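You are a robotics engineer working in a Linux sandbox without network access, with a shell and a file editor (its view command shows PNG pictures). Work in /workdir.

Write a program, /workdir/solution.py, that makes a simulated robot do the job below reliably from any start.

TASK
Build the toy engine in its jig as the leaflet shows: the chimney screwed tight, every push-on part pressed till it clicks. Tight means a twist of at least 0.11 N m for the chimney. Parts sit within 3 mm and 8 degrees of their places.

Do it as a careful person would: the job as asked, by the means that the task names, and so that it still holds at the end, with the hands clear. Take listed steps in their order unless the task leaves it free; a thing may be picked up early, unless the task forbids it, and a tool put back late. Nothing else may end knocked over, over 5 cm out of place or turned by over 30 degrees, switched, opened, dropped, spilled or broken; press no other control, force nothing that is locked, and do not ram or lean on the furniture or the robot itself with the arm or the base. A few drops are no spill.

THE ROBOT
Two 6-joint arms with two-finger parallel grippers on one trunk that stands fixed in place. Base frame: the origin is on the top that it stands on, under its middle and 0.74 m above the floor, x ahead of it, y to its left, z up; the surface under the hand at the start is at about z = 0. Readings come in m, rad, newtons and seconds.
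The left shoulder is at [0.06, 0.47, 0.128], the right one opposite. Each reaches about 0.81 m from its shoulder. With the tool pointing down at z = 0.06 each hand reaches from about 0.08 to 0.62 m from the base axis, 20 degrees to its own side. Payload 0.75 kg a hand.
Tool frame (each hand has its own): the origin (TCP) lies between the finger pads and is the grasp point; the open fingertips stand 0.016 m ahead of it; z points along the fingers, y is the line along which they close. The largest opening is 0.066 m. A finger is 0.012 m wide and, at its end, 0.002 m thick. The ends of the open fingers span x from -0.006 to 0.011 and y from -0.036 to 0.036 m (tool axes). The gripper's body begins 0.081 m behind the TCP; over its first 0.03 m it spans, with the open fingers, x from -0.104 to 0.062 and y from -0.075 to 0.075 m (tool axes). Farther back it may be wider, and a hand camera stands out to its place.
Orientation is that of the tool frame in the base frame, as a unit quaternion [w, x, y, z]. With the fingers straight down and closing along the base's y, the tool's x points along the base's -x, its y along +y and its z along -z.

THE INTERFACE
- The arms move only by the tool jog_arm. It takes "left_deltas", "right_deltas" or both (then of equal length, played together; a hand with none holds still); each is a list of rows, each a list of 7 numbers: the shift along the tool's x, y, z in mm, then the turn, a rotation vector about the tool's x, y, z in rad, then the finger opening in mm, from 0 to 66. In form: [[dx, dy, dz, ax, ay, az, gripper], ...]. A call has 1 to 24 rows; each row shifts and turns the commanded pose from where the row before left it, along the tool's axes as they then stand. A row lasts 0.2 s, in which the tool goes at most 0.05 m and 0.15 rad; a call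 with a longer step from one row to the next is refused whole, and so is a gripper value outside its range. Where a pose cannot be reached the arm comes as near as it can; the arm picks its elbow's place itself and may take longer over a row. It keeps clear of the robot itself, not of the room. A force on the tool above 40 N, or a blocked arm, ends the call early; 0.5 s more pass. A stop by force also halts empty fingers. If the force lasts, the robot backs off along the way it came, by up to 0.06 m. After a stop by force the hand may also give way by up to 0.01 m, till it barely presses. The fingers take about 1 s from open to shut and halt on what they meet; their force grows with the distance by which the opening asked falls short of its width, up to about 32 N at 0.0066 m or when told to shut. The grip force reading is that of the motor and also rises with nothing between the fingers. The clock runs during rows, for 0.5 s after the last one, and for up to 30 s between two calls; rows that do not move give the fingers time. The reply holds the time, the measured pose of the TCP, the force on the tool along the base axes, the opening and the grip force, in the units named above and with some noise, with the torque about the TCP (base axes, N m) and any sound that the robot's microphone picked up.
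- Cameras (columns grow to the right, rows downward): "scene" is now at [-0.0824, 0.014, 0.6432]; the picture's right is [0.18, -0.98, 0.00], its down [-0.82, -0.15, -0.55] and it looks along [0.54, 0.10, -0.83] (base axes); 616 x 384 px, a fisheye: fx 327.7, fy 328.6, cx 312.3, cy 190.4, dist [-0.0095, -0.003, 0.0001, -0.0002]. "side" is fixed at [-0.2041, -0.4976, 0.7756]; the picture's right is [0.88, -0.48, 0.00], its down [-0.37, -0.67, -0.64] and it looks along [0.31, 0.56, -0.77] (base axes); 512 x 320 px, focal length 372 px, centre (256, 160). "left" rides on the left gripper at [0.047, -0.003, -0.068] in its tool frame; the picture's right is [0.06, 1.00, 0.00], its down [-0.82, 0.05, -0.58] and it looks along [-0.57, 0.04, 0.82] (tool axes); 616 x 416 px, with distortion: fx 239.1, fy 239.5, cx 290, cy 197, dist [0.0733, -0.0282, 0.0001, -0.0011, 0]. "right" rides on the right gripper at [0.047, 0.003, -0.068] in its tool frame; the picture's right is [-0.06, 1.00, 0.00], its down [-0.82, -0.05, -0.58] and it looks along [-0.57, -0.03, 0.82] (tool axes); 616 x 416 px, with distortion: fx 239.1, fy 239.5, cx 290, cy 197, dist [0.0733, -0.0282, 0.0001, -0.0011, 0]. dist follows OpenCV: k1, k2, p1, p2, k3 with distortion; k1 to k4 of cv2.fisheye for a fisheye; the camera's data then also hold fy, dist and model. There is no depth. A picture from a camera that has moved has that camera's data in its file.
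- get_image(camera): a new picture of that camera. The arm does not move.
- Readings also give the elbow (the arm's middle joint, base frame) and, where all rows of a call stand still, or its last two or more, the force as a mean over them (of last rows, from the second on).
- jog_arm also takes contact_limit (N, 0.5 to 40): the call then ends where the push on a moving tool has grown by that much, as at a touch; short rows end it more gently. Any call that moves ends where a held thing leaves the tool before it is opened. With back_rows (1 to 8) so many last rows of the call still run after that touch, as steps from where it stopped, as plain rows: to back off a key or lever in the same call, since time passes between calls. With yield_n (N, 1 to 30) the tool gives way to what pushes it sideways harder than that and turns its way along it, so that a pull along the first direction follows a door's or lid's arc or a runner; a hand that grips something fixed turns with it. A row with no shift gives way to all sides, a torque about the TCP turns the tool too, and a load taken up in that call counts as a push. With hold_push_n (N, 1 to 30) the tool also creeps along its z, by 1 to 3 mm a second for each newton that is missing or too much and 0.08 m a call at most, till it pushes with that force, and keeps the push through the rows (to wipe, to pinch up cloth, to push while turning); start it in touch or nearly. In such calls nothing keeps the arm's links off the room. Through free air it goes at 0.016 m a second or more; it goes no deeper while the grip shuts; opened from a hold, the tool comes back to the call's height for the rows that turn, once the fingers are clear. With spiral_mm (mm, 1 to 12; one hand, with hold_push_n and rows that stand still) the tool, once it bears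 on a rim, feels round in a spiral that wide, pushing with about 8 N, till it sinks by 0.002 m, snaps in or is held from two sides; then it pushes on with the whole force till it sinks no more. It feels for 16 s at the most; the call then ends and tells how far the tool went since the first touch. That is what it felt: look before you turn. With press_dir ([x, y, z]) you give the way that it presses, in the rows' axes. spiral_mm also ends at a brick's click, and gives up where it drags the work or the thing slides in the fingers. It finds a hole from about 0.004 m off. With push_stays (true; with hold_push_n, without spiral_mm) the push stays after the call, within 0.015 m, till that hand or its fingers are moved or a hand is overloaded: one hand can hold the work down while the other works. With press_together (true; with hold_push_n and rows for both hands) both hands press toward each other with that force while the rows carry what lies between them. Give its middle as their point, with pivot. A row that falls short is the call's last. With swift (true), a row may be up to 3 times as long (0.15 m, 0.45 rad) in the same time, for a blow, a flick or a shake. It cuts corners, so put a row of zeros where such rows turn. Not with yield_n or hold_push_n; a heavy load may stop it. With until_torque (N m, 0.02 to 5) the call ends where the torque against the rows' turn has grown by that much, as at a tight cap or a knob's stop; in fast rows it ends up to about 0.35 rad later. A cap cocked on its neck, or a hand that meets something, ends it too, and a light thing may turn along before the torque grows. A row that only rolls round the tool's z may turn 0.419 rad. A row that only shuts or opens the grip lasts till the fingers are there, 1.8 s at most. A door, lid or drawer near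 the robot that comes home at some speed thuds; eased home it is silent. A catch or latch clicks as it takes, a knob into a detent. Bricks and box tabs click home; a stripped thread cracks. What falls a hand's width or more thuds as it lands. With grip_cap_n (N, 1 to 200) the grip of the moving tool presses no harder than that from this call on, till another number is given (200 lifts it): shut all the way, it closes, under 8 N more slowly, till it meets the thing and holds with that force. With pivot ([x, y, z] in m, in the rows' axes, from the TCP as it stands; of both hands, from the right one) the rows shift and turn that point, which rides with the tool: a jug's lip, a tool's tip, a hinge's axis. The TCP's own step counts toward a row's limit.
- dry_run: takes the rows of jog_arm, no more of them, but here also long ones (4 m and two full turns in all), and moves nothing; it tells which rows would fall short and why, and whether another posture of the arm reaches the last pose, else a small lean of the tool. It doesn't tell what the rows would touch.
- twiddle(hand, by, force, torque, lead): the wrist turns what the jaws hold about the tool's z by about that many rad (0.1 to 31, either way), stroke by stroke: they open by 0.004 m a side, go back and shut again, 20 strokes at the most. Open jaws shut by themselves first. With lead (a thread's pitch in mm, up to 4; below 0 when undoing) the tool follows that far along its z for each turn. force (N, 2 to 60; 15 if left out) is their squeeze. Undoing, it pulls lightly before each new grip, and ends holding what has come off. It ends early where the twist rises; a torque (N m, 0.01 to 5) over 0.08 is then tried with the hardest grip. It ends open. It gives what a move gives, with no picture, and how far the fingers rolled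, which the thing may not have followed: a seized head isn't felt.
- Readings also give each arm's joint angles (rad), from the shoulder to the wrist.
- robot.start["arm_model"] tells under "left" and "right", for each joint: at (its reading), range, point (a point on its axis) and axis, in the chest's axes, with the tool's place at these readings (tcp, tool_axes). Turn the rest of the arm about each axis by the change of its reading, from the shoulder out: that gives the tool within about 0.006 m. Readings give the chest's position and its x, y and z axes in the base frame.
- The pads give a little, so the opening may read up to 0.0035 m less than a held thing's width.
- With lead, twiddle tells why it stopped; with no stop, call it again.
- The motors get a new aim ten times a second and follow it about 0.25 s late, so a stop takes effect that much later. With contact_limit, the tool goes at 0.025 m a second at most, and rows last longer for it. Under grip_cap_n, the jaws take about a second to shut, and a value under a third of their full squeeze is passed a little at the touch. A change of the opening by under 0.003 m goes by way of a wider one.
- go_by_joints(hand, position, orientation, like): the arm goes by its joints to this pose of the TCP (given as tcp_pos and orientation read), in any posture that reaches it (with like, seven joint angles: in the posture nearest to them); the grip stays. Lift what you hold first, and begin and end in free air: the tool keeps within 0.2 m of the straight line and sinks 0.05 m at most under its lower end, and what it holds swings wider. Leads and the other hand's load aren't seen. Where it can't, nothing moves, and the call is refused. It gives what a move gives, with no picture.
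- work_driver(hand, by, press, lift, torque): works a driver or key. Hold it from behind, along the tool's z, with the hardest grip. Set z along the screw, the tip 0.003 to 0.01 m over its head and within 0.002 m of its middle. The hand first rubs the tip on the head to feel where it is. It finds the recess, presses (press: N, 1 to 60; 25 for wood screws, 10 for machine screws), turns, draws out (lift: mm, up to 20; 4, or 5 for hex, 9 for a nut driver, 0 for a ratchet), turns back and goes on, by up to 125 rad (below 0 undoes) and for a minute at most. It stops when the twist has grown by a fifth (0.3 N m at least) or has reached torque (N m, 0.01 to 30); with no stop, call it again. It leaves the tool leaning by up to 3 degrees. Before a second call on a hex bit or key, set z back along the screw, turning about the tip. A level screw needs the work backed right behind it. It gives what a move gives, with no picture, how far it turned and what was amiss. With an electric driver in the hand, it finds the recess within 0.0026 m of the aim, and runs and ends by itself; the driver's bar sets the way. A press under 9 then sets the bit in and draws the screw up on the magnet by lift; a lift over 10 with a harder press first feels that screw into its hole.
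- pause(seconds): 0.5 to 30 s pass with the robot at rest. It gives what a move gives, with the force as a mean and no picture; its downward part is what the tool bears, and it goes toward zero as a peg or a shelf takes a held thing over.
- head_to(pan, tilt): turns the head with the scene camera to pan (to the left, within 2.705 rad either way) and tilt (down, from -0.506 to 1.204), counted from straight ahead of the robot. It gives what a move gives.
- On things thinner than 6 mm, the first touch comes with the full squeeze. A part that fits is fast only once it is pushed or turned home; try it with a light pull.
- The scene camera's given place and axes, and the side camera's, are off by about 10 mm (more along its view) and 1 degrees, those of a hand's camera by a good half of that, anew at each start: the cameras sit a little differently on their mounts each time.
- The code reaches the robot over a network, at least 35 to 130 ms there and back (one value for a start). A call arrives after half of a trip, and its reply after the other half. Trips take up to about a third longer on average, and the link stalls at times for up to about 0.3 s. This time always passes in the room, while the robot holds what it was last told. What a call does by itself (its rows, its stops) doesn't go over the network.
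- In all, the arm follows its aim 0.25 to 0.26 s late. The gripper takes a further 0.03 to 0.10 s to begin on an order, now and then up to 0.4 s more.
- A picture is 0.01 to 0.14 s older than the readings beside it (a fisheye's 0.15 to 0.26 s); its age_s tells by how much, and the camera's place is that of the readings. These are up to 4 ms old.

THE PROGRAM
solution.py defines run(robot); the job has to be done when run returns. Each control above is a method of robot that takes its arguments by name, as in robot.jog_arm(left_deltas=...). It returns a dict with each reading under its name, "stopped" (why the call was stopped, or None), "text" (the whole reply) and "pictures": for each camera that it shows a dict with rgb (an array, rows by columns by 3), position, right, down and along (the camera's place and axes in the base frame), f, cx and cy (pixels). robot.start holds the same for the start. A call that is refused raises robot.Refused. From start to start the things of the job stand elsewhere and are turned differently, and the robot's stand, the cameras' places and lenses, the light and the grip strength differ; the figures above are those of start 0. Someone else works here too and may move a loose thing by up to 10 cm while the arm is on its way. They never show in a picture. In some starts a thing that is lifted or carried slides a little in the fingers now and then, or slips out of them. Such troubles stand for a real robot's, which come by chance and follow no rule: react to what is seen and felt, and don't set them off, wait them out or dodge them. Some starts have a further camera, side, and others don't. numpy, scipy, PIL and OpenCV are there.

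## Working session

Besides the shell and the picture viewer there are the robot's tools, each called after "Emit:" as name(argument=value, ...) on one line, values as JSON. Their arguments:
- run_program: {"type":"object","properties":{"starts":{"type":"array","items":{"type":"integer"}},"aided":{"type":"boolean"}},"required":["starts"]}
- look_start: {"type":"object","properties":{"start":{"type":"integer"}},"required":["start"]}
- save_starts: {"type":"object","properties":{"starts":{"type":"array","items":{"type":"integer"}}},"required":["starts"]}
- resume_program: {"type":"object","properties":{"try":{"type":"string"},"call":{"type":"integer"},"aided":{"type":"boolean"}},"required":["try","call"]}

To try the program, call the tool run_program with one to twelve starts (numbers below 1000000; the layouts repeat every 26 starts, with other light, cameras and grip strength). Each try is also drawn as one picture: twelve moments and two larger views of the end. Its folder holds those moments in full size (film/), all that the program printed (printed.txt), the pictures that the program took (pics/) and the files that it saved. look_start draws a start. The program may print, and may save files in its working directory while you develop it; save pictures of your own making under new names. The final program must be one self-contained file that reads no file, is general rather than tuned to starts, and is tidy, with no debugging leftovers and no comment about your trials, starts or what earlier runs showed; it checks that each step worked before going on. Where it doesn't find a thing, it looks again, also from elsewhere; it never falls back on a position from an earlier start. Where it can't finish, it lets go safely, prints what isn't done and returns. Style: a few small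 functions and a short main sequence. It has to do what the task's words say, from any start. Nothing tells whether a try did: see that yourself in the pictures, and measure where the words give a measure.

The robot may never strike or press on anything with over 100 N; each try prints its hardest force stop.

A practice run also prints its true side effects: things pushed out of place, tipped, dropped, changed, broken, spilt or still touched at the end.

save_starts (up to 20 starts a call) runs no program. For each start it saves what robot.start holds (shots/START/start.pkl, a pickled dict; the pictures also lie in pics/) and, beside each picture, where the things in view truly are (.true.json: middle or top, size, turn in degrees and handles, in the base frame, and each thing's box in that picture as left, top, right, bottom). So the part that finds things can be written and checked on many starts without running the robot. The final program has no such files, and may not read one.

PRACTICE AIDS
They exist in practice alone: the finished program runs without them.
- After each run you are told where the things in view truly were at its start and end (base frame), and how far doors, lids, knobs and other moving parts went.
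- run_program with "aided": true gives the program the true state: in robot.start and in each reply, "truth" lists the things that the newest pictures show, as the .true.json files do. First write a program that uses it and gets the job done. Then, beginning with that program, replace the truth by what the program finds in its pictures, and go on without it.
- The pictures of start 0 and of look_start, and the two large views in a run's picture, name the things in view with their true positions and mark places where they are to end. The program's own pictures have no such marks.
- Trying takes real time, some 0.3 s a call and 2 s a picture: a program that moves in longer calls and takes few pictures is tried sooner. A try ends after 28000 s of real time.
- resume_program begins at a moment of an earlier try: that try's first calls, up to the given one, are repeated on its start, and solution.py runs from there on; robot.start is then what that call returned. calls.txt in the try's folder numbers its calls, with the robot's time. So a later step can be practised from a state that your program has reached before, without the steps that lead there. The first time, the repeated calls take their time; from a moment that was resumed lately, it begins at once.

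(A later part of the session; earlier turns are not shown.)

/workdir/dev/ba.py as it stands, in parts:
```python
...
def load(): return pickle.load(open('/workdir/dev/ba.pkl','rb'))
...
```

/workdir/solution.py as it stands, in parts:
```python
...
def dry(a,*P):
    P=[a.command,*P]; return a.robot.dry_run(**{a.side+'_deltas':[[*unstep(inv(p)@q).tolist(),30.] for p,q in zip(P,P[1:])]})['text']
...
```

```bash
cd /workdir && cat src/c_vision.py src/d_arm.py
```

```text
# ---------------------------------------------------------------- fitting shapes to pictures

def tint(rgb):
    """Two shares of hue that shading hardly changes, and a little of the brightness."""
    r, g, b = np.moveaxis(np.asarray(rgb, np.float32), -1, 0)
    total = r + g + b + 30
    return np.stack([(r - g) / total, ((r + g) / 2 - b) / total, 0.1 * np.log(np.maximum(total, 10))], -1)


def likeness(tints, colour):
    """How much each tint looks like the colour, be it shaded or blurred into the table's: from 0 to 1."""
    seen, expected = (tints - tint(TABLE)) * (1, 1, 1.5), (tint(colour) - tint(TABLE)) * (1, 1, 1.5)
    size = norm(expected)
    if size == 0:
        return np.exp(-0.5 * norm(seen / (0.025, 0.035, 0.07)) ** 2)
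    share = np.clip(seen @ expected / size ** 2, np.clip(0.85 - 0.65 * size, 0.45, 1), 1.4)[..., None]
    slack = 0.02 + 0.12 * share * size
    return np.exp(-0.5 * norm((seen - share * expected) / (slack * (1, 1, 1.2))) ** 2)


def balanced(rgb):
    """The picture with its brightness and colour cast set so that the table has its usual colour."""
    few = rgb[::4, ::4]
    for _ in range(2):
        table = norm((tint(few) - tint(TABLE))[..., :2]) < 0.055
        if table.mean() > 0.02:
            gain = (TABLE / np.percentile(few[table], 60, axis=0)).astype(np.float32)
            rgb, few = rgb * gain, few * gain
    return rgb


def sample(image, pixels):
    pixels = pixels.astype(np.float32)
    return cv2.remap(image, pixels[..., 0], pixels[..., 1], cv2.INTER_LINEAR, borderMode=cv2.BORDER_REPLICATE)


class View:
    """A picture with its lens. Points are given in the camera's frame."""

    def __init__(self, picture):
        self.rgb = balanced(picture['rgb'].astype(np.float32))
        self.size = np.array(self.rgb.shape[1::-1])
        self.focal = np.array([picture['f'], picture.get('fy', picture['f'])])
        self.centre = np.array([picture['cx'], picture['cy']]) + PIXEL_ORIGIN
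        self.dist = np.array(picture.get('dist', np.zeros(5)), float)
        self.fisheye = picture.get('model') == 'fisheye'
        self.given = framed(*(picture[key] for key in ('position', 'right', 'down', 'along')))
        self.pose, self.fingers = self.given, []

    def project(self, points):
        depth = np.maximum(points[..., 2], 1e-3)
        x, y = points[..., 0] / depth, points[..., 1] / depth
        square, k = x * x + y * y, self.dist
        if self.fisheye:
            radius = np.sqrt(square) + 1e-9
            angle = np.arctan(radius)
            scale = angle * np.polyval([*k[3::-1], 1], angle ** 2) / radius
            u, v = x * scale, y * scale
        else:
            square = np.minimum(square, 3.0)
            scale = 1 + k[0] * square + k[1] * square ** 2
            u = x * scale + 2 * k[2] * x * y + k[3] * (square + 2 * x * x)
            v = y * scale + 2 * k[3] * x * y + k[2] * (square + 2 * y * y)
        return np.stack([u, v], -1) * self.focal + self.centre

    def shows(self, points, margin=4):
        pixels = self.project(points)
        return (points[..., 2] > 10) & ((pixels > margin) & (pixels < self.size - 1 - margin)).all(-1)


class Edges:
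    """The visible edge samples of a rigid group of (shape, pose in the group) at the pose T before the camera."""

    def __init__(self, view, group, T, others=(), most=700):
        found = []
        for member, (shape, inside) in enumerate(group):
            index = shape.facing(inv(T @ inside)[:3, 3])
            found.append(np.c_[carry(inside, shape.points[index]), shape.along[index] @ inside[:3, :3].T,
                               np.full(len(index), member), index])
        found = np.vstack(found)
        found = found[view.shows(carry(T, found[:, :3]))]
        found = found[np.random.default_rng(0).permutation(len(found))[:3 * most]]
        points = carry(T, found[:, :3])
        rays, along = unit(points), found[:, 3:6] @ T[:3, :3].T
        aside = unit(np.cross(rays, along)) * 1.5 / view.focal[0]
        things = [(shape, T @ inside) for shape, inside in group] + list(others)
        met = cast(things, unit(np.vstack([rays, rays - aside, rays + aside])))
        reach, colours, normals = (a.reshape(3, len(rays), *a.shape[1:]) for a in met)
        colours[reach > 9e3] = TABLE
        change = tint(colours[2]) - tint(colours[1])
        real = (norm(change) > 0.01) | (norm(normals[2] - normals[1]) > 0.5) | (abs(reach[2] - reach[1]) > 4)
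        clear = (reach[0] > norm(points) - 0.4) & (reach[1:].min(0) > norm(points) - 5)
        keep = np.flatnonzero(real & clear & (norm(np.cross(rays, along)) > 0.2))[:most]
        self.view, self.points, self.along = view, found[keep, :3], found[keep, 3:6]
        self.member, self.index = found[keep, 6:].astype(int).T
        self.change, self.sides = change[keep], colours[1:, keep]
        self.place(T)

    def place(self, T):
        """Works out each sample's pixel, its normal there and how a small step of the group moves it."""
        points = carry(T, self.points)
        self.pixels = self.view.project(points)
        slopes = np.stack([self.view.project(points + 0.01 * axis) - self.pixels for axis in T[:3, :3].T], -1) / 0.01
        tangent = unit(np.einsum('nij,nj->ni', slopes, self.along))
        self.normal = np.c_[-tangent[:, 1], tangent[:, 0]]
        self.flow = np.concatenate([slopes, np.cross(self.points[:, None], slopes)], -1)
        self.slope = np.einsum('ni,nij->nj', self.normal, self.flow)

    def agreement(self, before, after):
        """How well a change of colour across each edge agrees with the expected one, from 0 to 1."""
        size = norm(self.change)[:, None]
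        agreed = np.einsum('nkc,nc->nk', tint(after) - tint(before), self.change) / (0.25 * size ** 2 + 1e-9)
        return np.where(size > 0.03, np.clip(agreed, 0, 1), 1)

    def match(self, width):
        """For each sample, how far along its normal the picture's edge lies (pixels), and how clear it is."""
        steps = np.arange(-np.ceil(2.5 * width) - 2, np.ceil(2.5 * width) + 2.1, 0.5)
        line = self.pixels[:, None] + steps[:, None] * self.normal[:, None]
        tangent = self.normal[:, None, ::-1] * (1, -1)
        colour = sum(sample(self.view.rgb, line + t * tangent) for t in (-1.3, 0, 1.3)) / 3
        jump = norm(colour[:, 4:-2] - colour[:, 2:-4]) + 0.5 * norm(colour[:, 5:-1] - colour[:, 1:-5])
        contrast = jump / (colour[:, 3:-3].sum(-1) / 3 + 40) * self.agreement(colour[:, :-6], colour[:, 6:])
        left, middle, right = jump[:, :-2], jump[:, 1:-1], jump[:, 2:]
        clearness = ((middle >= left) & (middle > right)) * (contrast ** 2 / (contrast ** 2 + 0.2 ** 2))[:, 1:-1]
        best = np.arange(len(line)), (clearness * np.exp(-0.5 * (steps[4:-4] / width) ** 2)).argmax(1)
        fine = 0.25 * (right - left)[best] / np.maximum((2 * middle - left - right)[best], 1e-6)
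        return steps[4:-4][best[1]] + np.clip(fine, -0.25, 0.25), clearness[best]

    def score(self, moves, blur):
        """How well the picture, blurred, shows these edges after each of many small steps of the group."""
        few = slice(0, 250)
        pixels = self.pixels[few, None] + np.einsum('nij,kj->nki', self.flow[few], moves)
        image = cv2.GaussianBlur(tint(self.view.rgb), (0, 0), 0.7 * blur)
        aside = blur * self.normal[few, None]
        seen = sample(image, pixels + aside) - sample(image, pixels - aside)
        size = norm(self.change[few])[:, None]
        agreed = np.einsum('nkc,nc->nk', seen, self.change[few]) / (size ** 2 + 1e-9)
        return np.where(size > 0.03, np.tanh(2 * agreed), 0.4 * np.tanh(norm(seen) / 0.03)).mean(0)


def search(edges, doubt):
    """The small step of the group, within the covariance doubt, after which its edges show best."""
    random = np.random.default_rng(1)
    root = np.linalg.cholesky(doubt)
    moves = 1.3 * random.standard_normal((1500, 6))
    gain, axes = np.linalg.eigh(root.T @ edges.slope.T @ edges.slope @ root / len(edges.slope))
    for blur in (3.0, 3.0, 2.0, 1.5, 1.0):
        merit = edges.score(moves @ root.T, blur) - 0.004 * (moves ** 2).sum(1)
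        best = moves[np.argsort(-merit)[:30]]
        jitter = np.minimum(0.5 * blur / np.sqrt(gain + 1e-9), 0.4) * random.standard_normal((570, 6)) @ axes.T
        moves = np.vstack([best, np.repeat(best, 19, 0) + jitter])
    return root @ best[0]


class Fit:
    """The pose of a group before the camera, from a guess with the covariance doubt in the group's frame."""

    def __init__(self, view, group, guess, doubt, others=(), wide=True):
        self.pose, self.quality, self.count, self.doubt = guess, 0.0, 0, doubt
        self.sureness, firm = np.zeros((6, 6)), np.linalg.inv(doubt)
        edges = Edges(view, group, guess, others)
        if len(edges.points) >= 15 and wide:
            self.pose = guess @ step(search(edges, doubt))
        for widths in ((3, 2.5, 2), (1.5, 1.2, 1, 1)):
            edges = Edges(view, group, self.pose, others)
            if len(edges.points) < 15:
                return
            for width in widths:
                edges.place(self.pose)
                offset, clearness = edges.match(width)
                move, off_guess = np.zeros(6), unstep(inv(guess) @ self.pose)
                for _ in range(4):
                    miss = offset - edges.slope @ move
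                    weight = clearness / (1 + (miss / (0.5 * width)) ** 2) ** 2
                    self.sureness = (edges.slope.T * weight) @ edges.slope / EDGE_NOISE ** 2
                    pull = edges.slope.T @ (weight * offset) / EDGE_NOISE ** 2
                    move = np.linalg.solve(self.sureness + firm, pull - firm @ off_guess)
                self.pose = self.pose @ step(move)
        self.edges, self.hits, self.count = edges, clearness * np.exp(-0.5 * miss ** 2), len(miss)
        self.telling = np.where(norm(edges.change) > 0.03, 1, 0.2)
        self.quality = np.average(self.hits, weights=self.telling)
        self.doubt = np.linalg.inv(self.sureness + firm)


def footprint(group):
    """Points on the top of a group with their colours, and points round it at its foot and at its top."""
    corners = np.vstack([carry(T, shape.corners) for shape, T in group])
    eye, random = np.array([0, 0, 5000.0]), np.random.default_rng(0)
    rays = unit(random.uniform(corners.min(0) + 1, corners.max(0) - 1, (2000, 3)) - eye)
    reach, colours, _ = cast([(shape, pose(-eye) @ T) for shape, T in group], rays)
    top, colours = (eye + rays * reach[:, None])[reach < 9e3], colours[reach < 9e3]
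    rarity = (colours[:, None] == colours).all(-1).sum(1) ** -0.5
    chosen = random.choice(len(top), 64, replace=False, p=rarity / rarity.sum())
    top, colours = top[chosen], colours[chosen]
    outline = cv2.convexHull(corners[:, :2].astype(np.float32))[:, 0]
    outline = np.vstack([outline, outline[:1]])
    run = np.r_[0, np.cumsum(norm(np.diff(outline, axis=0)))]
    rim = np.column_stack([np.interp(np.linspace(0, run[-1], 32, endpoint=False), run, axis) for axis in outline.T])
    rim += 5 * unit(np.roll(rim, -1, 0) - np.roll(rim, 1, 0))[:, ::-1] * (1, -1)
    heights = top[norm(rim[:, None] - top[:, :2]).argmin(1), 2]
    return top, colours, np.vstack([np.c_[rim, 0 * heights], np.c_[rim, heights]])


def spot(view, group, middle, radius, count=3):
    """The likeliest (merit, pose) pairs of a group that stands on the table within radius of middle."""
    top, colours, rim = footprint(group)
    palette, which = np.unique(colours, axis=0, return_inverse=True)
    tints, camera = tint(view.rgb), inv(view.pose)
    maps = np.stack([likeness(tints, colour) for colour in [*palette, TABLE]])
    points, which = np.vstack([top, rim]), np.r_[which.ravel(), np.full(len(rim), len(palette))]

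    def merit(tries):
        feet = carry(camera, tries * (1, 1, 0))
        ahead, left, up = ((view.project(feet + 30 * axis) - view.project(feet - 30 * axis)) / 60 for axis in camera[:3, :3].T)
        cos, sin = np.cos(tries[:, 2:]), np.sin(tries[:, 2:])
        pixels = view.project(feet)[:, None] + points @ np.stack([cos * ahead + sin * left, cos * left - sin * ahead, up], 1)
        columns, rows = (pixels + 0.5).astype(int).clip(0, view.size - 1).T
        seen = maps[which[:, None], rows, columns]
        return seen[:len(top)].mean(0) * np.maximum(*np.split(seen[len(top):], 2)).mean(0)

    def leaders(tries, count):
        merits, best = merit(tries), []
        for _ in range(count):
            best.append(merits.argmax())
            merits[norm(tries[:, :2] - tries[best[-1], :2]) < 10 + 0.4 * size] = -1
        return tries[best]

    random, size = np.random.default_rng(0), norm(rim[:, :2]).max()
    tries = random.uniform(-1, 1, (int(radius ** 2), 3)) * (radius, radius, np.pi) + (*middle[:2], 0)
    centres = carry(camera, tries * (1, 1, 0) + np.median(top[:, 2]) * Z)
    columns, rows = view.project(centres).astype(int).clip(0, view.size - 1).T
    window = int(2.5 * size * view.focal[0] / view.pose[2, 3])
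    likely = (cv2.blur(maps[:-1].max(0), (5, 5)) > 0.3) & (cv2.blur(maps[-1], (window, window)) > 0.25)
    tries = tries[view.shows(centres) & likely[rows, columns]][:6000]
    if not len(tries):
        return []
    for stride in (0.2, 0.12, 0.07, 0.04, 0.02):
        tries = leaders(tries, 12)
        jitter = random.standard_normal((60, 1, 3)) * stride * (size + 5, size + 5, 2)
        jitter[::4, :, 2] += np.pi / 2 * random.integers(1, 4, (15, 1))
        tries = np.vstack([tries, *(tries + jitter)])
    tries = leaders(tries, count)
    return [(worth, flat(x, y, 0, yaw)) for worth, (x, y, yaw) in zip(merit(tries), tries)]


# ---------------------------------------------------------------- the arms

JOINTS = [0, 1, 3, 4, 5, 6]
TRAIL = np.array([1.5, 11, 6, 2, 2.5, 2.5]) / 1000  # how far friction keeps each joint behind its aim (rad)
STIFFNESS = np.array([43, 265, 227, 10, 37, 10])  # N m / rad
FINGERS_DOWN = pose(turn=np.pi * Y)


class Arm:
    """One arm. Its true joint angles are the read ones plus offsets; all poses asked of it are true ones."""

    def __init__(self, robot, side):
        start, model = robot.start, robot.start['arm_model'][side]
        chest = framed(start['chest position'], *start['chest axes'])
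        self.robot, self.side, self.opening = robot, side, 66.0
        self.axes = unit(np.array(model['axis'])[JOINTS] @ chest[:3, :3].T)
        self.pivots = carry(chest, np.array(model['point'])[JOINTS] * 1000)
        self.rest, self.limits = np.array(model['at'])[JOINTS], np.array(model['range'])[JOINTS]
        self.rest_tool = chest @ framed(model['tcp'], *model['tool_axes'])
        self.given_mount = inv(self.rest_tool) @ View(start['pictures'][side]).given
        self.mount, self.offsets = self.given_mount, np.zeros(6)
        self.note(start)
        self.command = pose(self.tool[:3, 3] + 6 * Z) @ FINGERS_DOWN
        self.sag, self.trail = self.joints - self.solve(self.command, self.joints), TRAIL

    def chain(self, joints):
        """The tool's pose at these joint angles, and how each joint moves it."""
        T, axes, pivots = np.eye(4), [], []
        for axis, pivot, angle in zip(self.axes, self.pivots, joints - self.rest):
            axes.append(T[:3, :3] @ axis)
            pivots.append(carry(T, pivot))
            T = T @ pose(pivot, axis * angle) @ pose(-pivot)
        T = T @ self.rest_tool
        return T, np.c_[np.cross(axes, T[:3, 3] - pivots), axes].T

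    def solve(self, target, joints):
        """The joint angles near these that give the pose, or None."""
        for _ in range(25):
            T, slopes = self.chain(joints)
            change = np.linalg.lstsq(slopes, gap(T, target), rcond=None)[0]
            joints = joints + change / max(1, abs(change).max() / 0.4)
            if abs(change).max() < 1e-4:
                return joints
        return None

    def note(self, reply):
        w, *xyz = reply[self.side + '_orientation']
        read = pose(np.array(reply[self.side + '_tcp_pos']) * 1000, Rotation.from_quat([*xyz, w]).as_rotvec())
        self.joints = self.solve(read, np.array(reply[self.side + '_joint angles'])[JOINTS])
        self.gap = reply[self.side + '_finger_gap'] * 1000
        self.force = np.array(reply[self.side + '_wrist_force'])
        self.reply = reply

    @property
    def tool(self):
        return self.chain(self.joints + self.offsets)[0]

    def look(self):
        """A new picture, with the pose of the camera that took it."""
        view = View(self.robot.get_image(camera=self.side)['pictures'][self.side])
        view.joints, view.pose, view.fingers = self.joints, self.tool @ self.mount, fingers(self.gap, inv(self.mount))
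        return view

    @property
    def aim(self):
        """The read joint angles at which the arm would come to rest but for friction."""
        return self.solve(self.command, self.joints) + self.sag

    def send(self, aims, **options):
        """Plays these aims; tells whether nothing stopped it."""
        poses = [self.command]
        for aim in aims:
            poses += between(poses[-1], self.chain(aim - self.sag)[0], 48, 0.145)
        rows = [[*unstep(inv(a) @ b).tolist(), float(self.opening)] for a, b in zip(poses, poses[1:])]
        for first in range(0, len(rows), 24):
            self.note(self.robot.jog_arm(**{self.side + '_deltas': rows[first:first + 24]}, **options))
            if self.reply['stopped']:
                self.command = self.chain(self.joints)[0]
                return False
        self.command = poses[-1]
        return True

    def route(self, targets, pace=35):
        """Read joint angles along straight lines through these poses, or None where one is out of reach."""
        T, joints, way = self.tool, self.joints + self.offsets, []
        for target in targets:
            for T in between(T, target, pace, pace / 300):
                joints = self.solve(T, joints)
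                if joints is None or ((joints - self.offsets)[:, None] * (1, -1) < self.limits * (1, -1) + 0.02).any():
                    return None
                way.append(joints - self.offsets)
        return way

    def go(self, *targets, pace=35):
        """Moves through these poses, each joint's aim leading it by as much as it trails, and learns how much that is."""
        way = self.route(targets, pace)
        if way is None:
            return False
        before = [self.joints, *way][-min(len(way) + 1, 3)]
        moves = np.diff([self.joints, *way], axis=0)
        sense = np.clip(np.where(abs(moves) > 0.001, moves, way - self.joints) / 0.001, -1, 1)
        aims = list(way + sense * self.trail)
        if not self.send(aims + aims[-1:] * 2):
            return False
        lag, moved = aims[-1] - self.joints, self.joints - before
        sense = np.sign(np.where(abs(moved) > 0.002, moved, lag))
        excess = lag - np.where(abs(moved) > 0.002, sense * self.trail, lag.clip(-self.trail, self.trail))
        self.sag = self.sag - 0.6 * excess
        self.trail = (self.trail + 0.1 * sense * excess * (pace < 10)).clip(0.5 * TRAIL, 1.6 * TRAIL)
        return True

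    def ease(self, target, within=(0.5, 0.6, 1.5), tries=5):
        """Creeps to a pose nearby till it is within so many mm; tells whether it got there."""
        for _ in range(tries):
            if (abs(gap(self.tool, target)) < np.r_[within, [0.6 * DEG] * 3]).all():
                return True
            self.go(target, pace=4)
        return (abs(gap(self.tool, target)[:3]) < 3 * np.array(within)).all()

    def grip(self, opening):
        self.opening = opening
        self.send([self.aim] * 3)

    def push(self, force, rows=4):
        """Bears down with this force (N) and none sideways, by aiming the soft joints beyond where they are."""
        torque = self.chain(self.joints + self.offsets)[1][2] * -force / 1000
        aim = self.joints + torque / STIFFNESS + self.trail * np.clip(torque, -1, 1)
        return self.send([*np.linspace(self.aim, aim, rows + 1)[1:], aim, aim])
```

```bash
cd /workdir && cat src/e_calibration.py src/f_cell.py src/g_work.py; for f in load hooks steps show lay; do echo "#### $f"; cat dev/$f.py; done; cat solution.py
```

```text
# ---------------------------------------------------------------- calibration

JOINT_ERRORS = np.array([0.7, 0.5, 0.7, 2, 2, 2.5]) * DEG


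def alone(name, T=np.eye(4)):
    return [(SHAPES[name], T)]


def fingers(gap_mm, T=np.eye(4)):
    return alone('finger', T @ flat(0, gap_mm / 2)) + alone('other finger', T @ flat(0, -gap_mm / 2))


def seen_from(view, things):
    """Things given in the base frame, and the fingers of a hand's camera, as they lie before the camera."""
    return [(shape, inv(view.pose) @ T) for shape, T in things] + view.fingers


def tool_doubt(view, T, mm, degrees):
    """What an error of the camera's pose by this much does to a thing at T, in the thing's frame."""
    A = adjoint(inv(T) @ view.pose)
    return A @ spread(mm, degrees) @ A.T


def calibrate(arms, jig, sightings):
    """Sets the arms' joint offsets and camera mounts that explain the sightings best; gives the jig's pose.

    A sighting is an arm, its read joint angles (None for its own fingers), a fitted pose and that pose's doubt.
    """
    usual = np.r_[30, 30, 1, 0.002, 0.002, 0.1, np.tile(np.r_[JOINT_ERRORS, [5] * 3, [0.6 * DEG] * 3], len(arms))]
    errors = np.zeros(len(usual))
    for round_ in range(8):
        rows, misses = [np.diag(1 / usual)], [errors / usual]
        for arm, joints, seen, doubt in sightings:
            own, slopes = 6 + 12 * arms.index(arm), np.zeros((6, len(usual)))
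            T = arm.given_mount @ step(errors[own + 6:own + 12]) @ seen
            slopes[:, own + 6:own + 12] = adjoint(inv(seen))
            if joints is not None:
                tool, by_joint = arm.chain(joints + errors[own:own + 6])
                slopes[:, :6] = -np.eye(6)
                slopes[:, own:own + 6] = adjoint(inv(T) @ pose(turn=-unstep(tool)[3:])) @ by_joint
                T = inv(jig @ step(errors[:6])) @ tool @ T
            scale = inv(np.linalg.cholesky(doubt))
            if round_ > 2:
                scale /= np.sqrt(1 + (norm(scale @ unstep(T)) / 4) ** 2)
            rows.append(scale @ slopes)
            misses.append(scale @ unstep(T))
        errors -= np.linalg.lstsq(np.vstack(rows), np.concatenate(misses), rcond=None)[0]
    for arm, own in zip(arms, errors[6:].reshape(-1, 12)):
        arm.offsets, arm.mount = own[:6], arm.given_mount @ step(own[6:])
    return jig @ step(errors[:6])


# ---------------------------------------------------------------- the work place

def raised(T, height):
    return flat(0, 0, height) @ T


def placed(group, T):
    return [(shape, T @ inside) for shape, inside in group]


def seat_of(part):
    return flat(part.seat[0], 0, part.seat[1])


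BODY = np.vstack([Shape([solid], 14).points for solid in (
    box(DARK, (-24, 24), (-75, 75), (-111, -81)), box(DARK, (-125, -20), (-22, 22), (-150, -95)),
    box(DARK, (20, 62), (-14, 14), (-90, -60)), box(DARK, (-40, 40), (-40, 40), (-230, -111)))])
FINGER = Shape(finger()[:1], 4).points


def hand_points(opening):
    return np.vstack([BODY, FINGER + (0, opening / 2, 0), FINGER * (1, -1, 1) - (0, opening / 2, 0)])


class Cell:
    """The robot, and what it knows of the things round it."""

    def __init__(self, robot):
        self.robot, self.arms = robot, [Arm(robot, 'left'), Arm(robot, 'right')]
        self.jig = self.engine = None
        self.fixtures, self.loose, self.built = alone('post'), {}, []

    def others(self, part=None):
        """All things that stand about but this part."""
        loose = [(SHAPES[other.name], T) for other, T in self.loose.items() if other != part]
        return self.fixtures + loose + (placed(self.built, self.engine) if self.built else [])

    def travel(self, arm, target, load=()):
        """Goes up, across and down to a pose, by the lowest way that is clear of everything."""
        points = np.vstack([hand_points(max(arm.opening, arm.gap)), *[carry(T, shape.points[::7]) for shape, T in load]])
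        start, ways = arm.tool, []
        for height in (0, 100, 130, 160, 190, 230):
            first, last = (raised(T, max(height - T[2, 3], 0)) for T in (start, target))
            middle = between(first, last, 1e9, 1e9)[0] @ step(unstep(inv(last) @ first) / 2)
            for x, y in (middle[:2, 3], (self.jig[0, 3], first[1, 3]), (self.jig[0, 3], last[1, 3])):
                corner = flat(x - middle[0, 3], y - middle[1, 3]) @ middle
                across = between(first, corner, 12, 0.1) + between(corner, last, 12, 0.1)
                room = clearance(np.vstack([carry(T, points) for T in across]), self.others())
                ways.append((height / 40 + norm(corner[:3, 3] - middle[:3, 3]) / 100 - min(room, 12), [first, corner, last, target]))
        for _, way in sorted(ways, key=lambda pair: pair[0]):
            if arm.route(way) is not None:
                return arm.go(*way)
        return False

    def park(self, arm):
        side = np.sign(arm.pivots[0, 1])
        return flat(230, 430 * side, 260, -90 * DEG * side) @ FINGERS_DOWN


def viewpoint(arm, point, distance, yaw=0, pitch=0, roll=0):
    """A tool pose from which the hand's camera sees a point between the fingers (angles in degrees)."""
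    side = np.sign(arm.pivots[0, 1])
    T = flat(0, 0, 0, (yaw - 90) * side * DEG) @ pose(turn=-pitch * DEG * Y) @ pose(turn=-roll * side * DEG * X) @ FINGERS_DOWN
    T[:3, 3] = point - T[:3, :3] @ (arm.mount[:3, 3] + distance * unit(np.array([-0.42, 0, 0.9])))
    return T


def learn_arm(cell, arm, first_guess, sightings):
    """Looks at the jig from many sides to learn where the hand and its camera truly are."""
    good = 0
    for angles in ((270, 0, 0, 0), (250, 30, 8, 0), (250, -30, 8, 0), (280, 0, 25, 0), (220, 0, -18, 0),
                   (220, 0, 0, 18), (220, 0, 0, -14), (170, 0, 0, 0)):
        if not arm.go(viewpoint(arm, cell.jig[:3, 3], *angles)):
            continue
        view = arm.look()
        guess, doubt = cell.jig, tool_doubt(view, cell.jig, 4, 2 if good < 3 else 1)
        if not good:
            for _, found in spot(view, alone('jig'), cell.jig[:3, 3], 70, 1):
                guess = found @ flat(0, 0, 0, np.pi * (found[:2, 0] @ guess[:2, 0] < 0))
            doubt = spread((8, 8, 12), (3, 3, 4))
        fit = Fit(view, alone('jig'), inv(view.pose) @ guess, doubt, view.fingers)
        if fit.quality > 0.6:
            good += 1
            sightings.append((arm, view.joints, fit.pose, 2 * fit.doubt + tool_doubt(view, cell.jig, 0.7, 0.15)))
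            if good > 4:
                fit = Fit(view, fingers(66), inv(arm.mount), tool_doubt(view, arm.tool, 2, 0.3))
                sightings += [(arm, None, fit.pose, 9 * fit.doubt + spread(0.3, 0.3))] * bool(fit.quality > 0.5)
            cell.jig = calibrate(cell.arms, first_guess, sightings)
    return good > 4


# ---------------------------------------------------------------- picking and placing

def grasp_for(cell, arm, part):
    """The tool's pose in the part's frame."""
    yaw = 0 if cell.engine[1, 0] * arm.pivots[0, 1] < 0 else np.pi
    return flat(part.hold[0], 0, part.hold[1], yaw) @ FINGERS_DOWN @ flat(-2.3, 0)


def pick(cell, arm, part):
    """Picks the part up; gives its pose in the tool's frame, or None."""
    group, where = alone(part.name), cell.loose.pop(part)
    grasp = grasp_for(cell, arm, part)
    top = group[0][0].corners[:, 2].max() if part.name != 'footplate' else 22
    arm.opening = min(66, part.width + 12)
    cell.travel(arm, raised(where @ grasp, 70))
    for doubt, height in ((spread((6, 6, 1.5), (0.5, 0.5, 6)), top - part.hold[1] + 16 + 8), (spread((2, 2, 1), (0.4, 0.4, 2)), 0)):
        view = arm.look()
        fit = Fit(view, group, inv(view.pose) @ where, doubt, seen_from(view, cell.others()))
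        if fit.quality < 0.35:
            return None
        where = view.pose @ fit.pose
        where = flat(*where[:3, 3], yaw_of(where))
        arm.go(raised(where @ grasp, height + 2), pace=12)
        arm.ease(raised(where @ grasp, height), (1, 1, 1))
    held = inv(arm.tool) @ where
    arm.grip(0)
    view = arm.look()
    fit = Fit(view, group, inv(view.pose) @ where, spread((1, 1.5, 0.7), (0.5, 0.5, 1.5)), seen_from(view, cell.others()))
    say('gripped', arm.gap, six(inv(grasp) @ inv(held)), six(inv(grasp) @ inv(arm.mount @ fit.pose)))
    return arm.mount @ fit.pose


def sight(cell, arm, part, held, loose=1.0):
    """One picture of the held part and the engine; gives the part's pose in the tool's frame."""
    view, group = arm.look(), alone(part.name)
    fit = Fit(view, group, inv(arm.mount) @ held, spread((loose, 0.3, 0.5 * loose), (0.3, loose, 0.3)),
              seen_from(view, cell.others()), wide=loose > 0.5)
    base = cell.built or alone('jig', flat(0, 0, -BED))
    others = seen_from(view, cell.fixtures if cell.built else []) + placed(group, fit.pose)
    seen = Fit(view, base, inv(view.pose) @ cell.engine, tool_doubt(view, cell.engine, 1.5 * loose, 0.25), others, wide=loose > 0.5)
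    say('sight', part.name, 'held %.2f' % fit.quality, six(inv(held) @ arm.mount @ fit.pose), 'engine %.2f' % seen.quality, six(inv(cell.engine) @ view.pose @ seen.pose))
    cell.engine = view.pose @ seen.pose
    return arm.mount @ fit.pose


def line_up(cell, arm, part, held):
    cell.travel(arm, raised(cell.engine @ seat_of(part), part.entry + 15) @ inv(held), alone(part.name, held))
    for round_ in range(4):
        held = sight(cell, arm, part, held, 1.0 if round_ == 0 else 0.4)
        target = cell.engine @ raised(seat_of(part), part.entry + 3) @ inv(held)
        say(' miss', six(inv(target) @ arm.tool))
        if round_ and norm(gap(arm.tool, target)[:2]) < 0.7:
            break
        arm.ease(target)
    return held
#### load
# loads the sources as one namespace
import sys,pickle,json,os,glob,time
os.environ["OMP_NUM_THREADS"]="1";os.environ["OPENBLAS_NUM_THREADS"]="1"
sys.path[:0]=['/workdir/dev']
TABLE=(105,138,168);PIXEL_ORIGIN=0.0; EDGE_NOISE=1.5
for _f in sorted(glob.glob('/workdir/src/*.py')): exec(compile(open(_f).read(),_f,'exec'))
cv2.setNumThreads(1)
np.set_printoptions(precision=2,suppress=True,linewidth=200)
from sheet import sheet,lab
TRUE={'engine chassis':'chassis','geared wheelset':'geared wheelset','plain wheelset':'wheelset','engine motor':'motor','ballast weight':'weight','green boiler':'boiler','green cell':'cell','red footplate':'footplate','chimney':'chimney','yellow dome':'dome','headlamp':'headlamp','blue cab':'cab','cab roof':'roof','coal bunker':'bunker','engine leaflet':'leaflet'}
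def truth_poses(tr):
    out={}
    for t in (tr['things'] if isinstance(tr,dict) else tr):
        n=TRUE.get(t['name'])
        if n:
            c=np.array(t['centre'])*1000; T=flat(c[0],c[1],c[2] if 'wheel' in n else c[2]-t['size'][2]*500,t['yaw']*DEG)
            out[n]=T@flat(6.5,0) if n=='chassis' else T
    return out
def overlay(view,edges_list,s=2,crop=None,gamma=1):
    im=(255*(view.rgb.clip(0,255)/255)**gamma).astype(np.uint8)[:,:,::-1]
    im=cv2.resize(im,None,fx=s,fy=s,interpolation=cv2.INTER_CUBIC)
    for e in edges_list:
        if len(e.points)==0: continue
        off,cl=e.match(1.0)
        for p,o,c in zip(e.pixels,off,cl):
            col=(0,255,0) if abs(o)<.8 and c>.3 else (255,0,255)
            q=((p+.5)*s-.5).round().astype(int); cv2.rectangle(im,tuple(q),tuple(q+(s>2.5)),col,-1)
    if crop is not None: x0,x1,y0,y1=(np.array(crop)*s).astype(int); im=im[y0:y1,x0:x1]
    return im
def six(T): u=unstep(T); return np.r_[u[:3],u[3:]/DEG].round(2)
class Fake:
    def __init__(s,start): s.start=start
    def get_image(s,camera): return {'pictures':{camera:s.pic}}
def replay(arm,e):
    arm.note(e['read']); arm.robot.pic=e['pic']; return arm.look()
#### hooks
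# dev-only: logging, overlays, checkpoints
import re
LOG=open('log.txt','a'); CALLS=[0]; PICS=[]
def say(*a): print('[%d]'%CALLS[0],*[np.round(x,2) if isinstance(x,(float,np.floating)) else x for x in a],file=LOG,flush=True)
class Counting:
    def __init__(s,r): s.r=r; s.start=r.start; s.Refused=r.Refused; s.last=None
    def __getattr__(s,n):
        def call(**k):
            CALLS[0]+=1; r=getattr(s.r,n)(**k); s.last=r
            extra=[l for l in r.get('text','').split('\n') if l.strip() and not re.match(r"(clock|(left|right)_(tcp_pos|orientation|wrist_force|mean force|torque|finger_gap|gripper_force|joint angles|elbow)|chest|head pan|(left|right) joints allow|truth|truly)",l)] if n!='get_image' else []
            extra+=[l for l in r.get('text','').split('\n') if re.search('click|sound|hear|thud|crack|micro',l) and l not in extra]
            extra=[l[:170] for l in extra if not l.startswith('stops so far')]
            if extra and n!='dry_run': say('  >>',n,extra)
            return r
        return call
_View=View.__init__; _Fit=Fit.__init__
def _vinit(s,p): _View(s,p); s.call=CALLS[0]; s.picture=p; s.fits=[]; PICS.append(s)
def _finit(s,view,group,*a,**k): _Fit(s,view,group,*a,**k); view.fits.append((s,group))
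View.__init__=_vinit; Fit.__init__=_finit
NAME={id(v):k for k,v in SHAPES.items()}
def pack(g): return [(NAME.get(id(s),'?'),T) for s,T in g]
def unpack(g): return [(SHAPES[n],T) for n,T in g]
def dump():
    out=[dict(call=v.call,pic=v.picture,pose=v.pose,fingers=pack(v.fingers),fits=[dict(group=pack(g),pose=f.pose,quality=f.quality,pixels=getattr(getattr(f,'edges',0),'pixels',None),hits=getattr(f,'hits',None)) for f,g in v.fits]) for v in PICS]
    pickle.dump(out,open('views.pkl','wb'))
def checkpoint(cell,tag,**extra):
    st={k:(pack(v) if k in('fixtures','built') else {tuple(p):T for p,T in v.items()} if k=='loose' else v) for k,v in vars(cell).items() if k not in('robot','arms')}
    st['arms']=[{k:v for k,v in vars(a).items() if k not in('robot','reply')} for a in cell.arms]
    pickle.dump((CALLS[0],st,extra),open('ck_%d.pkl'%CALLS[0],'wb')); say('CHECKPOINT',tag)
def restore(robot,path):
    CALLS[0],st,extra=pickle.load(open('/workdir/runs/'+path,'rb')); cell=Cell.__new__(Cell); cell.robot=robot; cell.arms=[]
    for d in st.pop('arms'): a=Arm.__new__(Arm); vars(a).update(d); a.robot=robot; cell.arms.append(a)
    by={(p.name,round(p.seat[0]/20)):p for p in PARTS}
    for k,v in st.items(): setattr(cell,k,unpack(v) if k in('fixtures','built') else {by[p[0],round(p[1][0]/20)]:T for p,T in v.items()} if k=='loose' else v)
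    return cell,extra
#### steps
def boot(robot):
    cell=Cell(robot)
    for a in cell.arms: a.go(flat(230,a.tool[1,3],290)@FINGERS_DOWN,cell.park(a))
    robot.head_to(pan=0,tilt=1.2); r=robot.get_image(camera='scene'); View(r['pictures']['scene']); T={**truth_poses(robot.start['truth']),**truth_poses(r['truth'])}
    cell.jig=first=flat(165,20,0,-90*DEG); S=[]
    for a in cell.arms[::-1]:
        say(learn_arm(cell,a,first,S),six(cell.jig),a.offsets/DEG,six(inv(a.given_mount)@a.mount))
        if a.side=='right': a.go(raised(a.tool,60),cell.park(a))
    cell.engine=raised(cell.jig,BED); cell.fixtures+=alone('jig',cell.jig)+alone('rack',flat(140,260,0,-90*DEG))+alone('leaflet',T['leaflet'])
    for p in PARTS: cell.loose[p]=T[p.name] if 'wheel' not in p.name else flat(140,{-40:260,4:312,48:208}[p.seat[0]],26,-90*DEG)
    checkpoint(cell,'calibrated'); return cell
def trial(cell,a,p,forces=(4,8,12,16,20,25)):
    held=pick(cell,a,p); assert held is not None; held=line_up(cell,a,p,held); checkpoint(cell,'lined '+p.name,held=held)
    press(cell,a,p,held,forces)
def press(cell,a,p,held,forces):
    off=lambda: six(inv(cell.engine@seat_of(p))@a.tool@held)
    for h in np.arange(p.entry-2,-1,-9): a.go(cell.engine@raised(seat_of(p),h)@inv(held),pace=3); say('down',h,off(),a.force)
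    for F in forces:
        ok=a.push(F); say('push',F,off(),a.reply.get(a.side+'_mean force'))
        if not ok: break
    a.send([a.joints]*3); held=sight(cell,a,p,held); say('relaxed',off(),a.force); a.grip(min(66,a.gap+4)); T=a.tool; say('open',a.gap); a.go(raised(T,14),pace=4); say('up',six(inv(T)@a.tool)); a.opening=min(66,a.gap+16); a.go(raised(T,50),pace=12)
    v=a.look(); base=cell.built or alone('jig',flat(0,0,-BED)); E=Fit(v,base,inv(v.pose)@cell.engine,spread(1,.5),seen_from(v,cell.others()[:-len(cell.built) or None]+alone(p.name,cell.engine@seat_of(p))))
    f=Fit(v,alone(p.name),E.pose@seat_of(p),spread((1,1,2),1),seen_from(v,cell.fixtures)+placed(base,E.pose)); say('SEAT',p.name,f.quality,six(inv(E.pose)@f.pose),p.seat)
    cell.built+=alone(p.name,seat_of(p)); checkpoint(cell,p.name)
#### show
# usage: show.py run call[,call..] [scale] [x0,x1,y0,y1] [cols]  -> pics/t.png
exec(open('/workdir/dev/load.py').read())
V=pickle.load(open(glob.glob('/workdir/runs/%s*/views.pkl'%sys.argv[1])[0],'rb'))
if len(sys.argv)<3:
    for v in V: print(v['call'],[(f['group'][0][0],round(float(f['quality']),2)) for f in v['fits']])
    sys.exit()
s=float(sys.argv[3]) if len(sys.argv)>3 else 2; crop=[int(x) for x in sys.argv[4].split(',')] if len(sys.argv)>4 else [130,470,20,300]; ims=[]
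for c in sys.argv[2].split(','):
    raw=c.endswith('r'); v=[v for v in V if v['call']==int(c.rstrip('r'))][-1]; im=overlay(View(v['pic']),[],s,None,.75).copy()
    for f in v['fits']*(not raw):
        if f['pixels'] is not None:
            for p,h in zip(f['pixels'],f['hits']):
                q=((p+.5)*s-.5).round().astype(int); cv2.rectangle(im,tuple(q),tuple(q+(s>1.9)),(0,255,0) if h>.3 else (255,0,255),-1)
    x0,x1,y0,y1=(np.array(crop)*s).astype(int); t=np.zeros((y1-y0,x1-x0,3),np.uint8); im=im[y0:y1,x0:x1]; t[:im.shape[0],:im.shape[1]]=im
    ims.append(lab(t,c+' '+' '.join('%.2f'%f['quality'] for f in v['fits'][-3:])))
sheet(ims,'/workdir/pics/t.png',int(sys.argv[5]) if len(sys.argv)>5 else min(2,len(ims)))
#### lay
exec(open('/workdir/dev/load.py').read())
def layout(s):
    T={}
    for f in sorted(glob.glob('/workdir/shots/%d/pics/*.true.json'%s)): T.update(truth_poses(json.load(open(f))))
    return T
if __name__=='__main__':
  for s in range(26):
    T=layout(s); o=[]
    for n,P in T.items():
        if 'wheel' in n or n=='leaflet': continue
        r=min(norm(P[:2,3]-(60,470)),norm(P[:2,3]-(60,-470))); p=norm(P[:2,3])
        if r<200 or p<170 or r>520: o.append('%s(%d,%d,%d) r%d p%d'%(n,P[0,3],P[1,3],yaw_of(P)/DEG,r,p))
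    print(s,len(T),'; '.join(o))
for f in ('load','hooks','steps'): exec(open('/workdir/dev/%s.py'%f).read())
def run(robot):
    robot=Counting(robot)
    try: main(robot)
    finally: dump()
def dry(a,*P):
    P=[a.command,*P]; return a.robot.dry_run(**{a.side+'_deltas':[[*unstep(inv(p)@q).tolist(),30.] for p,q in zip(P,P[1:])]})['text']
def main(robot):
    cell,x=restore(robot,'020_start0/ck_242.pkl'); L,R=cell.arms; D=[]
    L.go(flat(200,200,140,-90*DEG)@FINGERS_DOWN)
    for c,az in (((60,470),-45),((60,470),-90),((0,0),90)):
      for yaw in (0,45,90,135,-90) if c[0] else (0,45,90,135):
        for pitch,z in ((0,20),(0,80),(25,20),(-25,20)):
            u=np.array([np.cos(az*DEG),np.sin(az*DEG)]); y0=az if c[0] else -90
            P=[flat(*(c+u*r),z,(y0-yaw)*DEG)@pose(turn=pitch*DEG*Y)@FINGERS_DOWN for r in (230,30)]
            t=dry(L,*P); D.append((P,t))
            if len(D)<3: say(t)
    pickle.dump(D,open('dry.pkl','wb'))
    p=PARTS[7]._replace(hold=(-18,25)); cell.loose[p]=cell.loose.pop(PARTS[7]); held=pick(cell,R,p); R.go(raised(R.tool,130)); R.look()
    T=flat(200,-60,170,90*DEG)@pose(turn=-80*DEG*Y)@FINGERS_DOWN; say(R.go(T))
    for ang in ((150,0,45,0),(150,35,45,0)):
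        say(L.go(viewpoint(L,(R.tool@held)[:3,3],*ang))); v=L.look(); Fit(v,alone('footplate'),inv(v.pose)@R.tool@held,spread(3,1),v.fingers)
```

```bash
cd /workdir && python dev/show.py 021 308r,310r,313,315 && python -c "
import pickle,numpy as np
d=pickle.load(open('runs/021_start0/dry.pkl','rb'))
print(len(d))
for (a,b),t in d[:3]: print(np.round(a,1),np.round(b,1),t)
"; nproc; free -g
```

```text
56
[[ -0.7   0.7   0.  222.6]
 [  0.7   0.7  -0.  307.4]
 [ -0.    0.   -1.   20. ]
 [  0.    0.    0.    1. ]] [[ -0.7   0.7   0.   81.2]
 [  0.7   0.7  -0.  448.8]
 [ -0.    0.   -1.   20. ]
 [  0.    0.    0.    1. ]] left hand would fall short: row 2 (row 2: the arm would meet the robot's body; short by 0.111 m and 0.0 rad; no clear posture reaches the last pose from here)
[[ -0.7   0.7   0.  222.6]
 [  0.7   0.7  -0.  307.4]
 [ -0.    0.   -1.   80. ]
 [  0.    0.    0.    1. ]] [[ -0.7   0.7   0.   81.2]
 [  0.7   0.7  -0.  448.8]
 [ -0.    0.   -1.   80. ]
 [  0.    0.    0.    1. ]] left hand would fall short: row 2 (row 2: the arm would meet the robot's body; short by 0.097 m and 0.0 rad; no clear posture reaches the last pose from here)
[[-6.000e-01  7.000e-01 -3.000e-01  2.226e+02]
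 [ 6.000e-01  7.000e-01  3.000e-01  3.074e+02]
 [ 4.000e-01  0.000e+00 -9.000e-01  2.000e+01]
 [ 0.000e+00  0.000e+00  0.000e+00  1.000e+00]] [[-6.000e-01  7.000e-01 -3.000e-01  8.120e+01]
 [ 6.000e-01  7.000e-01  3.000e-01  4.488e+02]
 [ 4.000e-01  0.000e+00 -9.000e-01  2.000e+01]
 [ 0.000e+00  0.000e+00  0.000e+00  1.000e+00]] left hand would fall short: row 2 (row 2: the arm would meet the robot's body; short by 0.094 m and 0.0 rad; no clear posture reaches the last pose from here)
2
               total        used        free      shared  buff/cache   available
Mem:               3           0           3           0           0           3
Swap:              0           0           0
```

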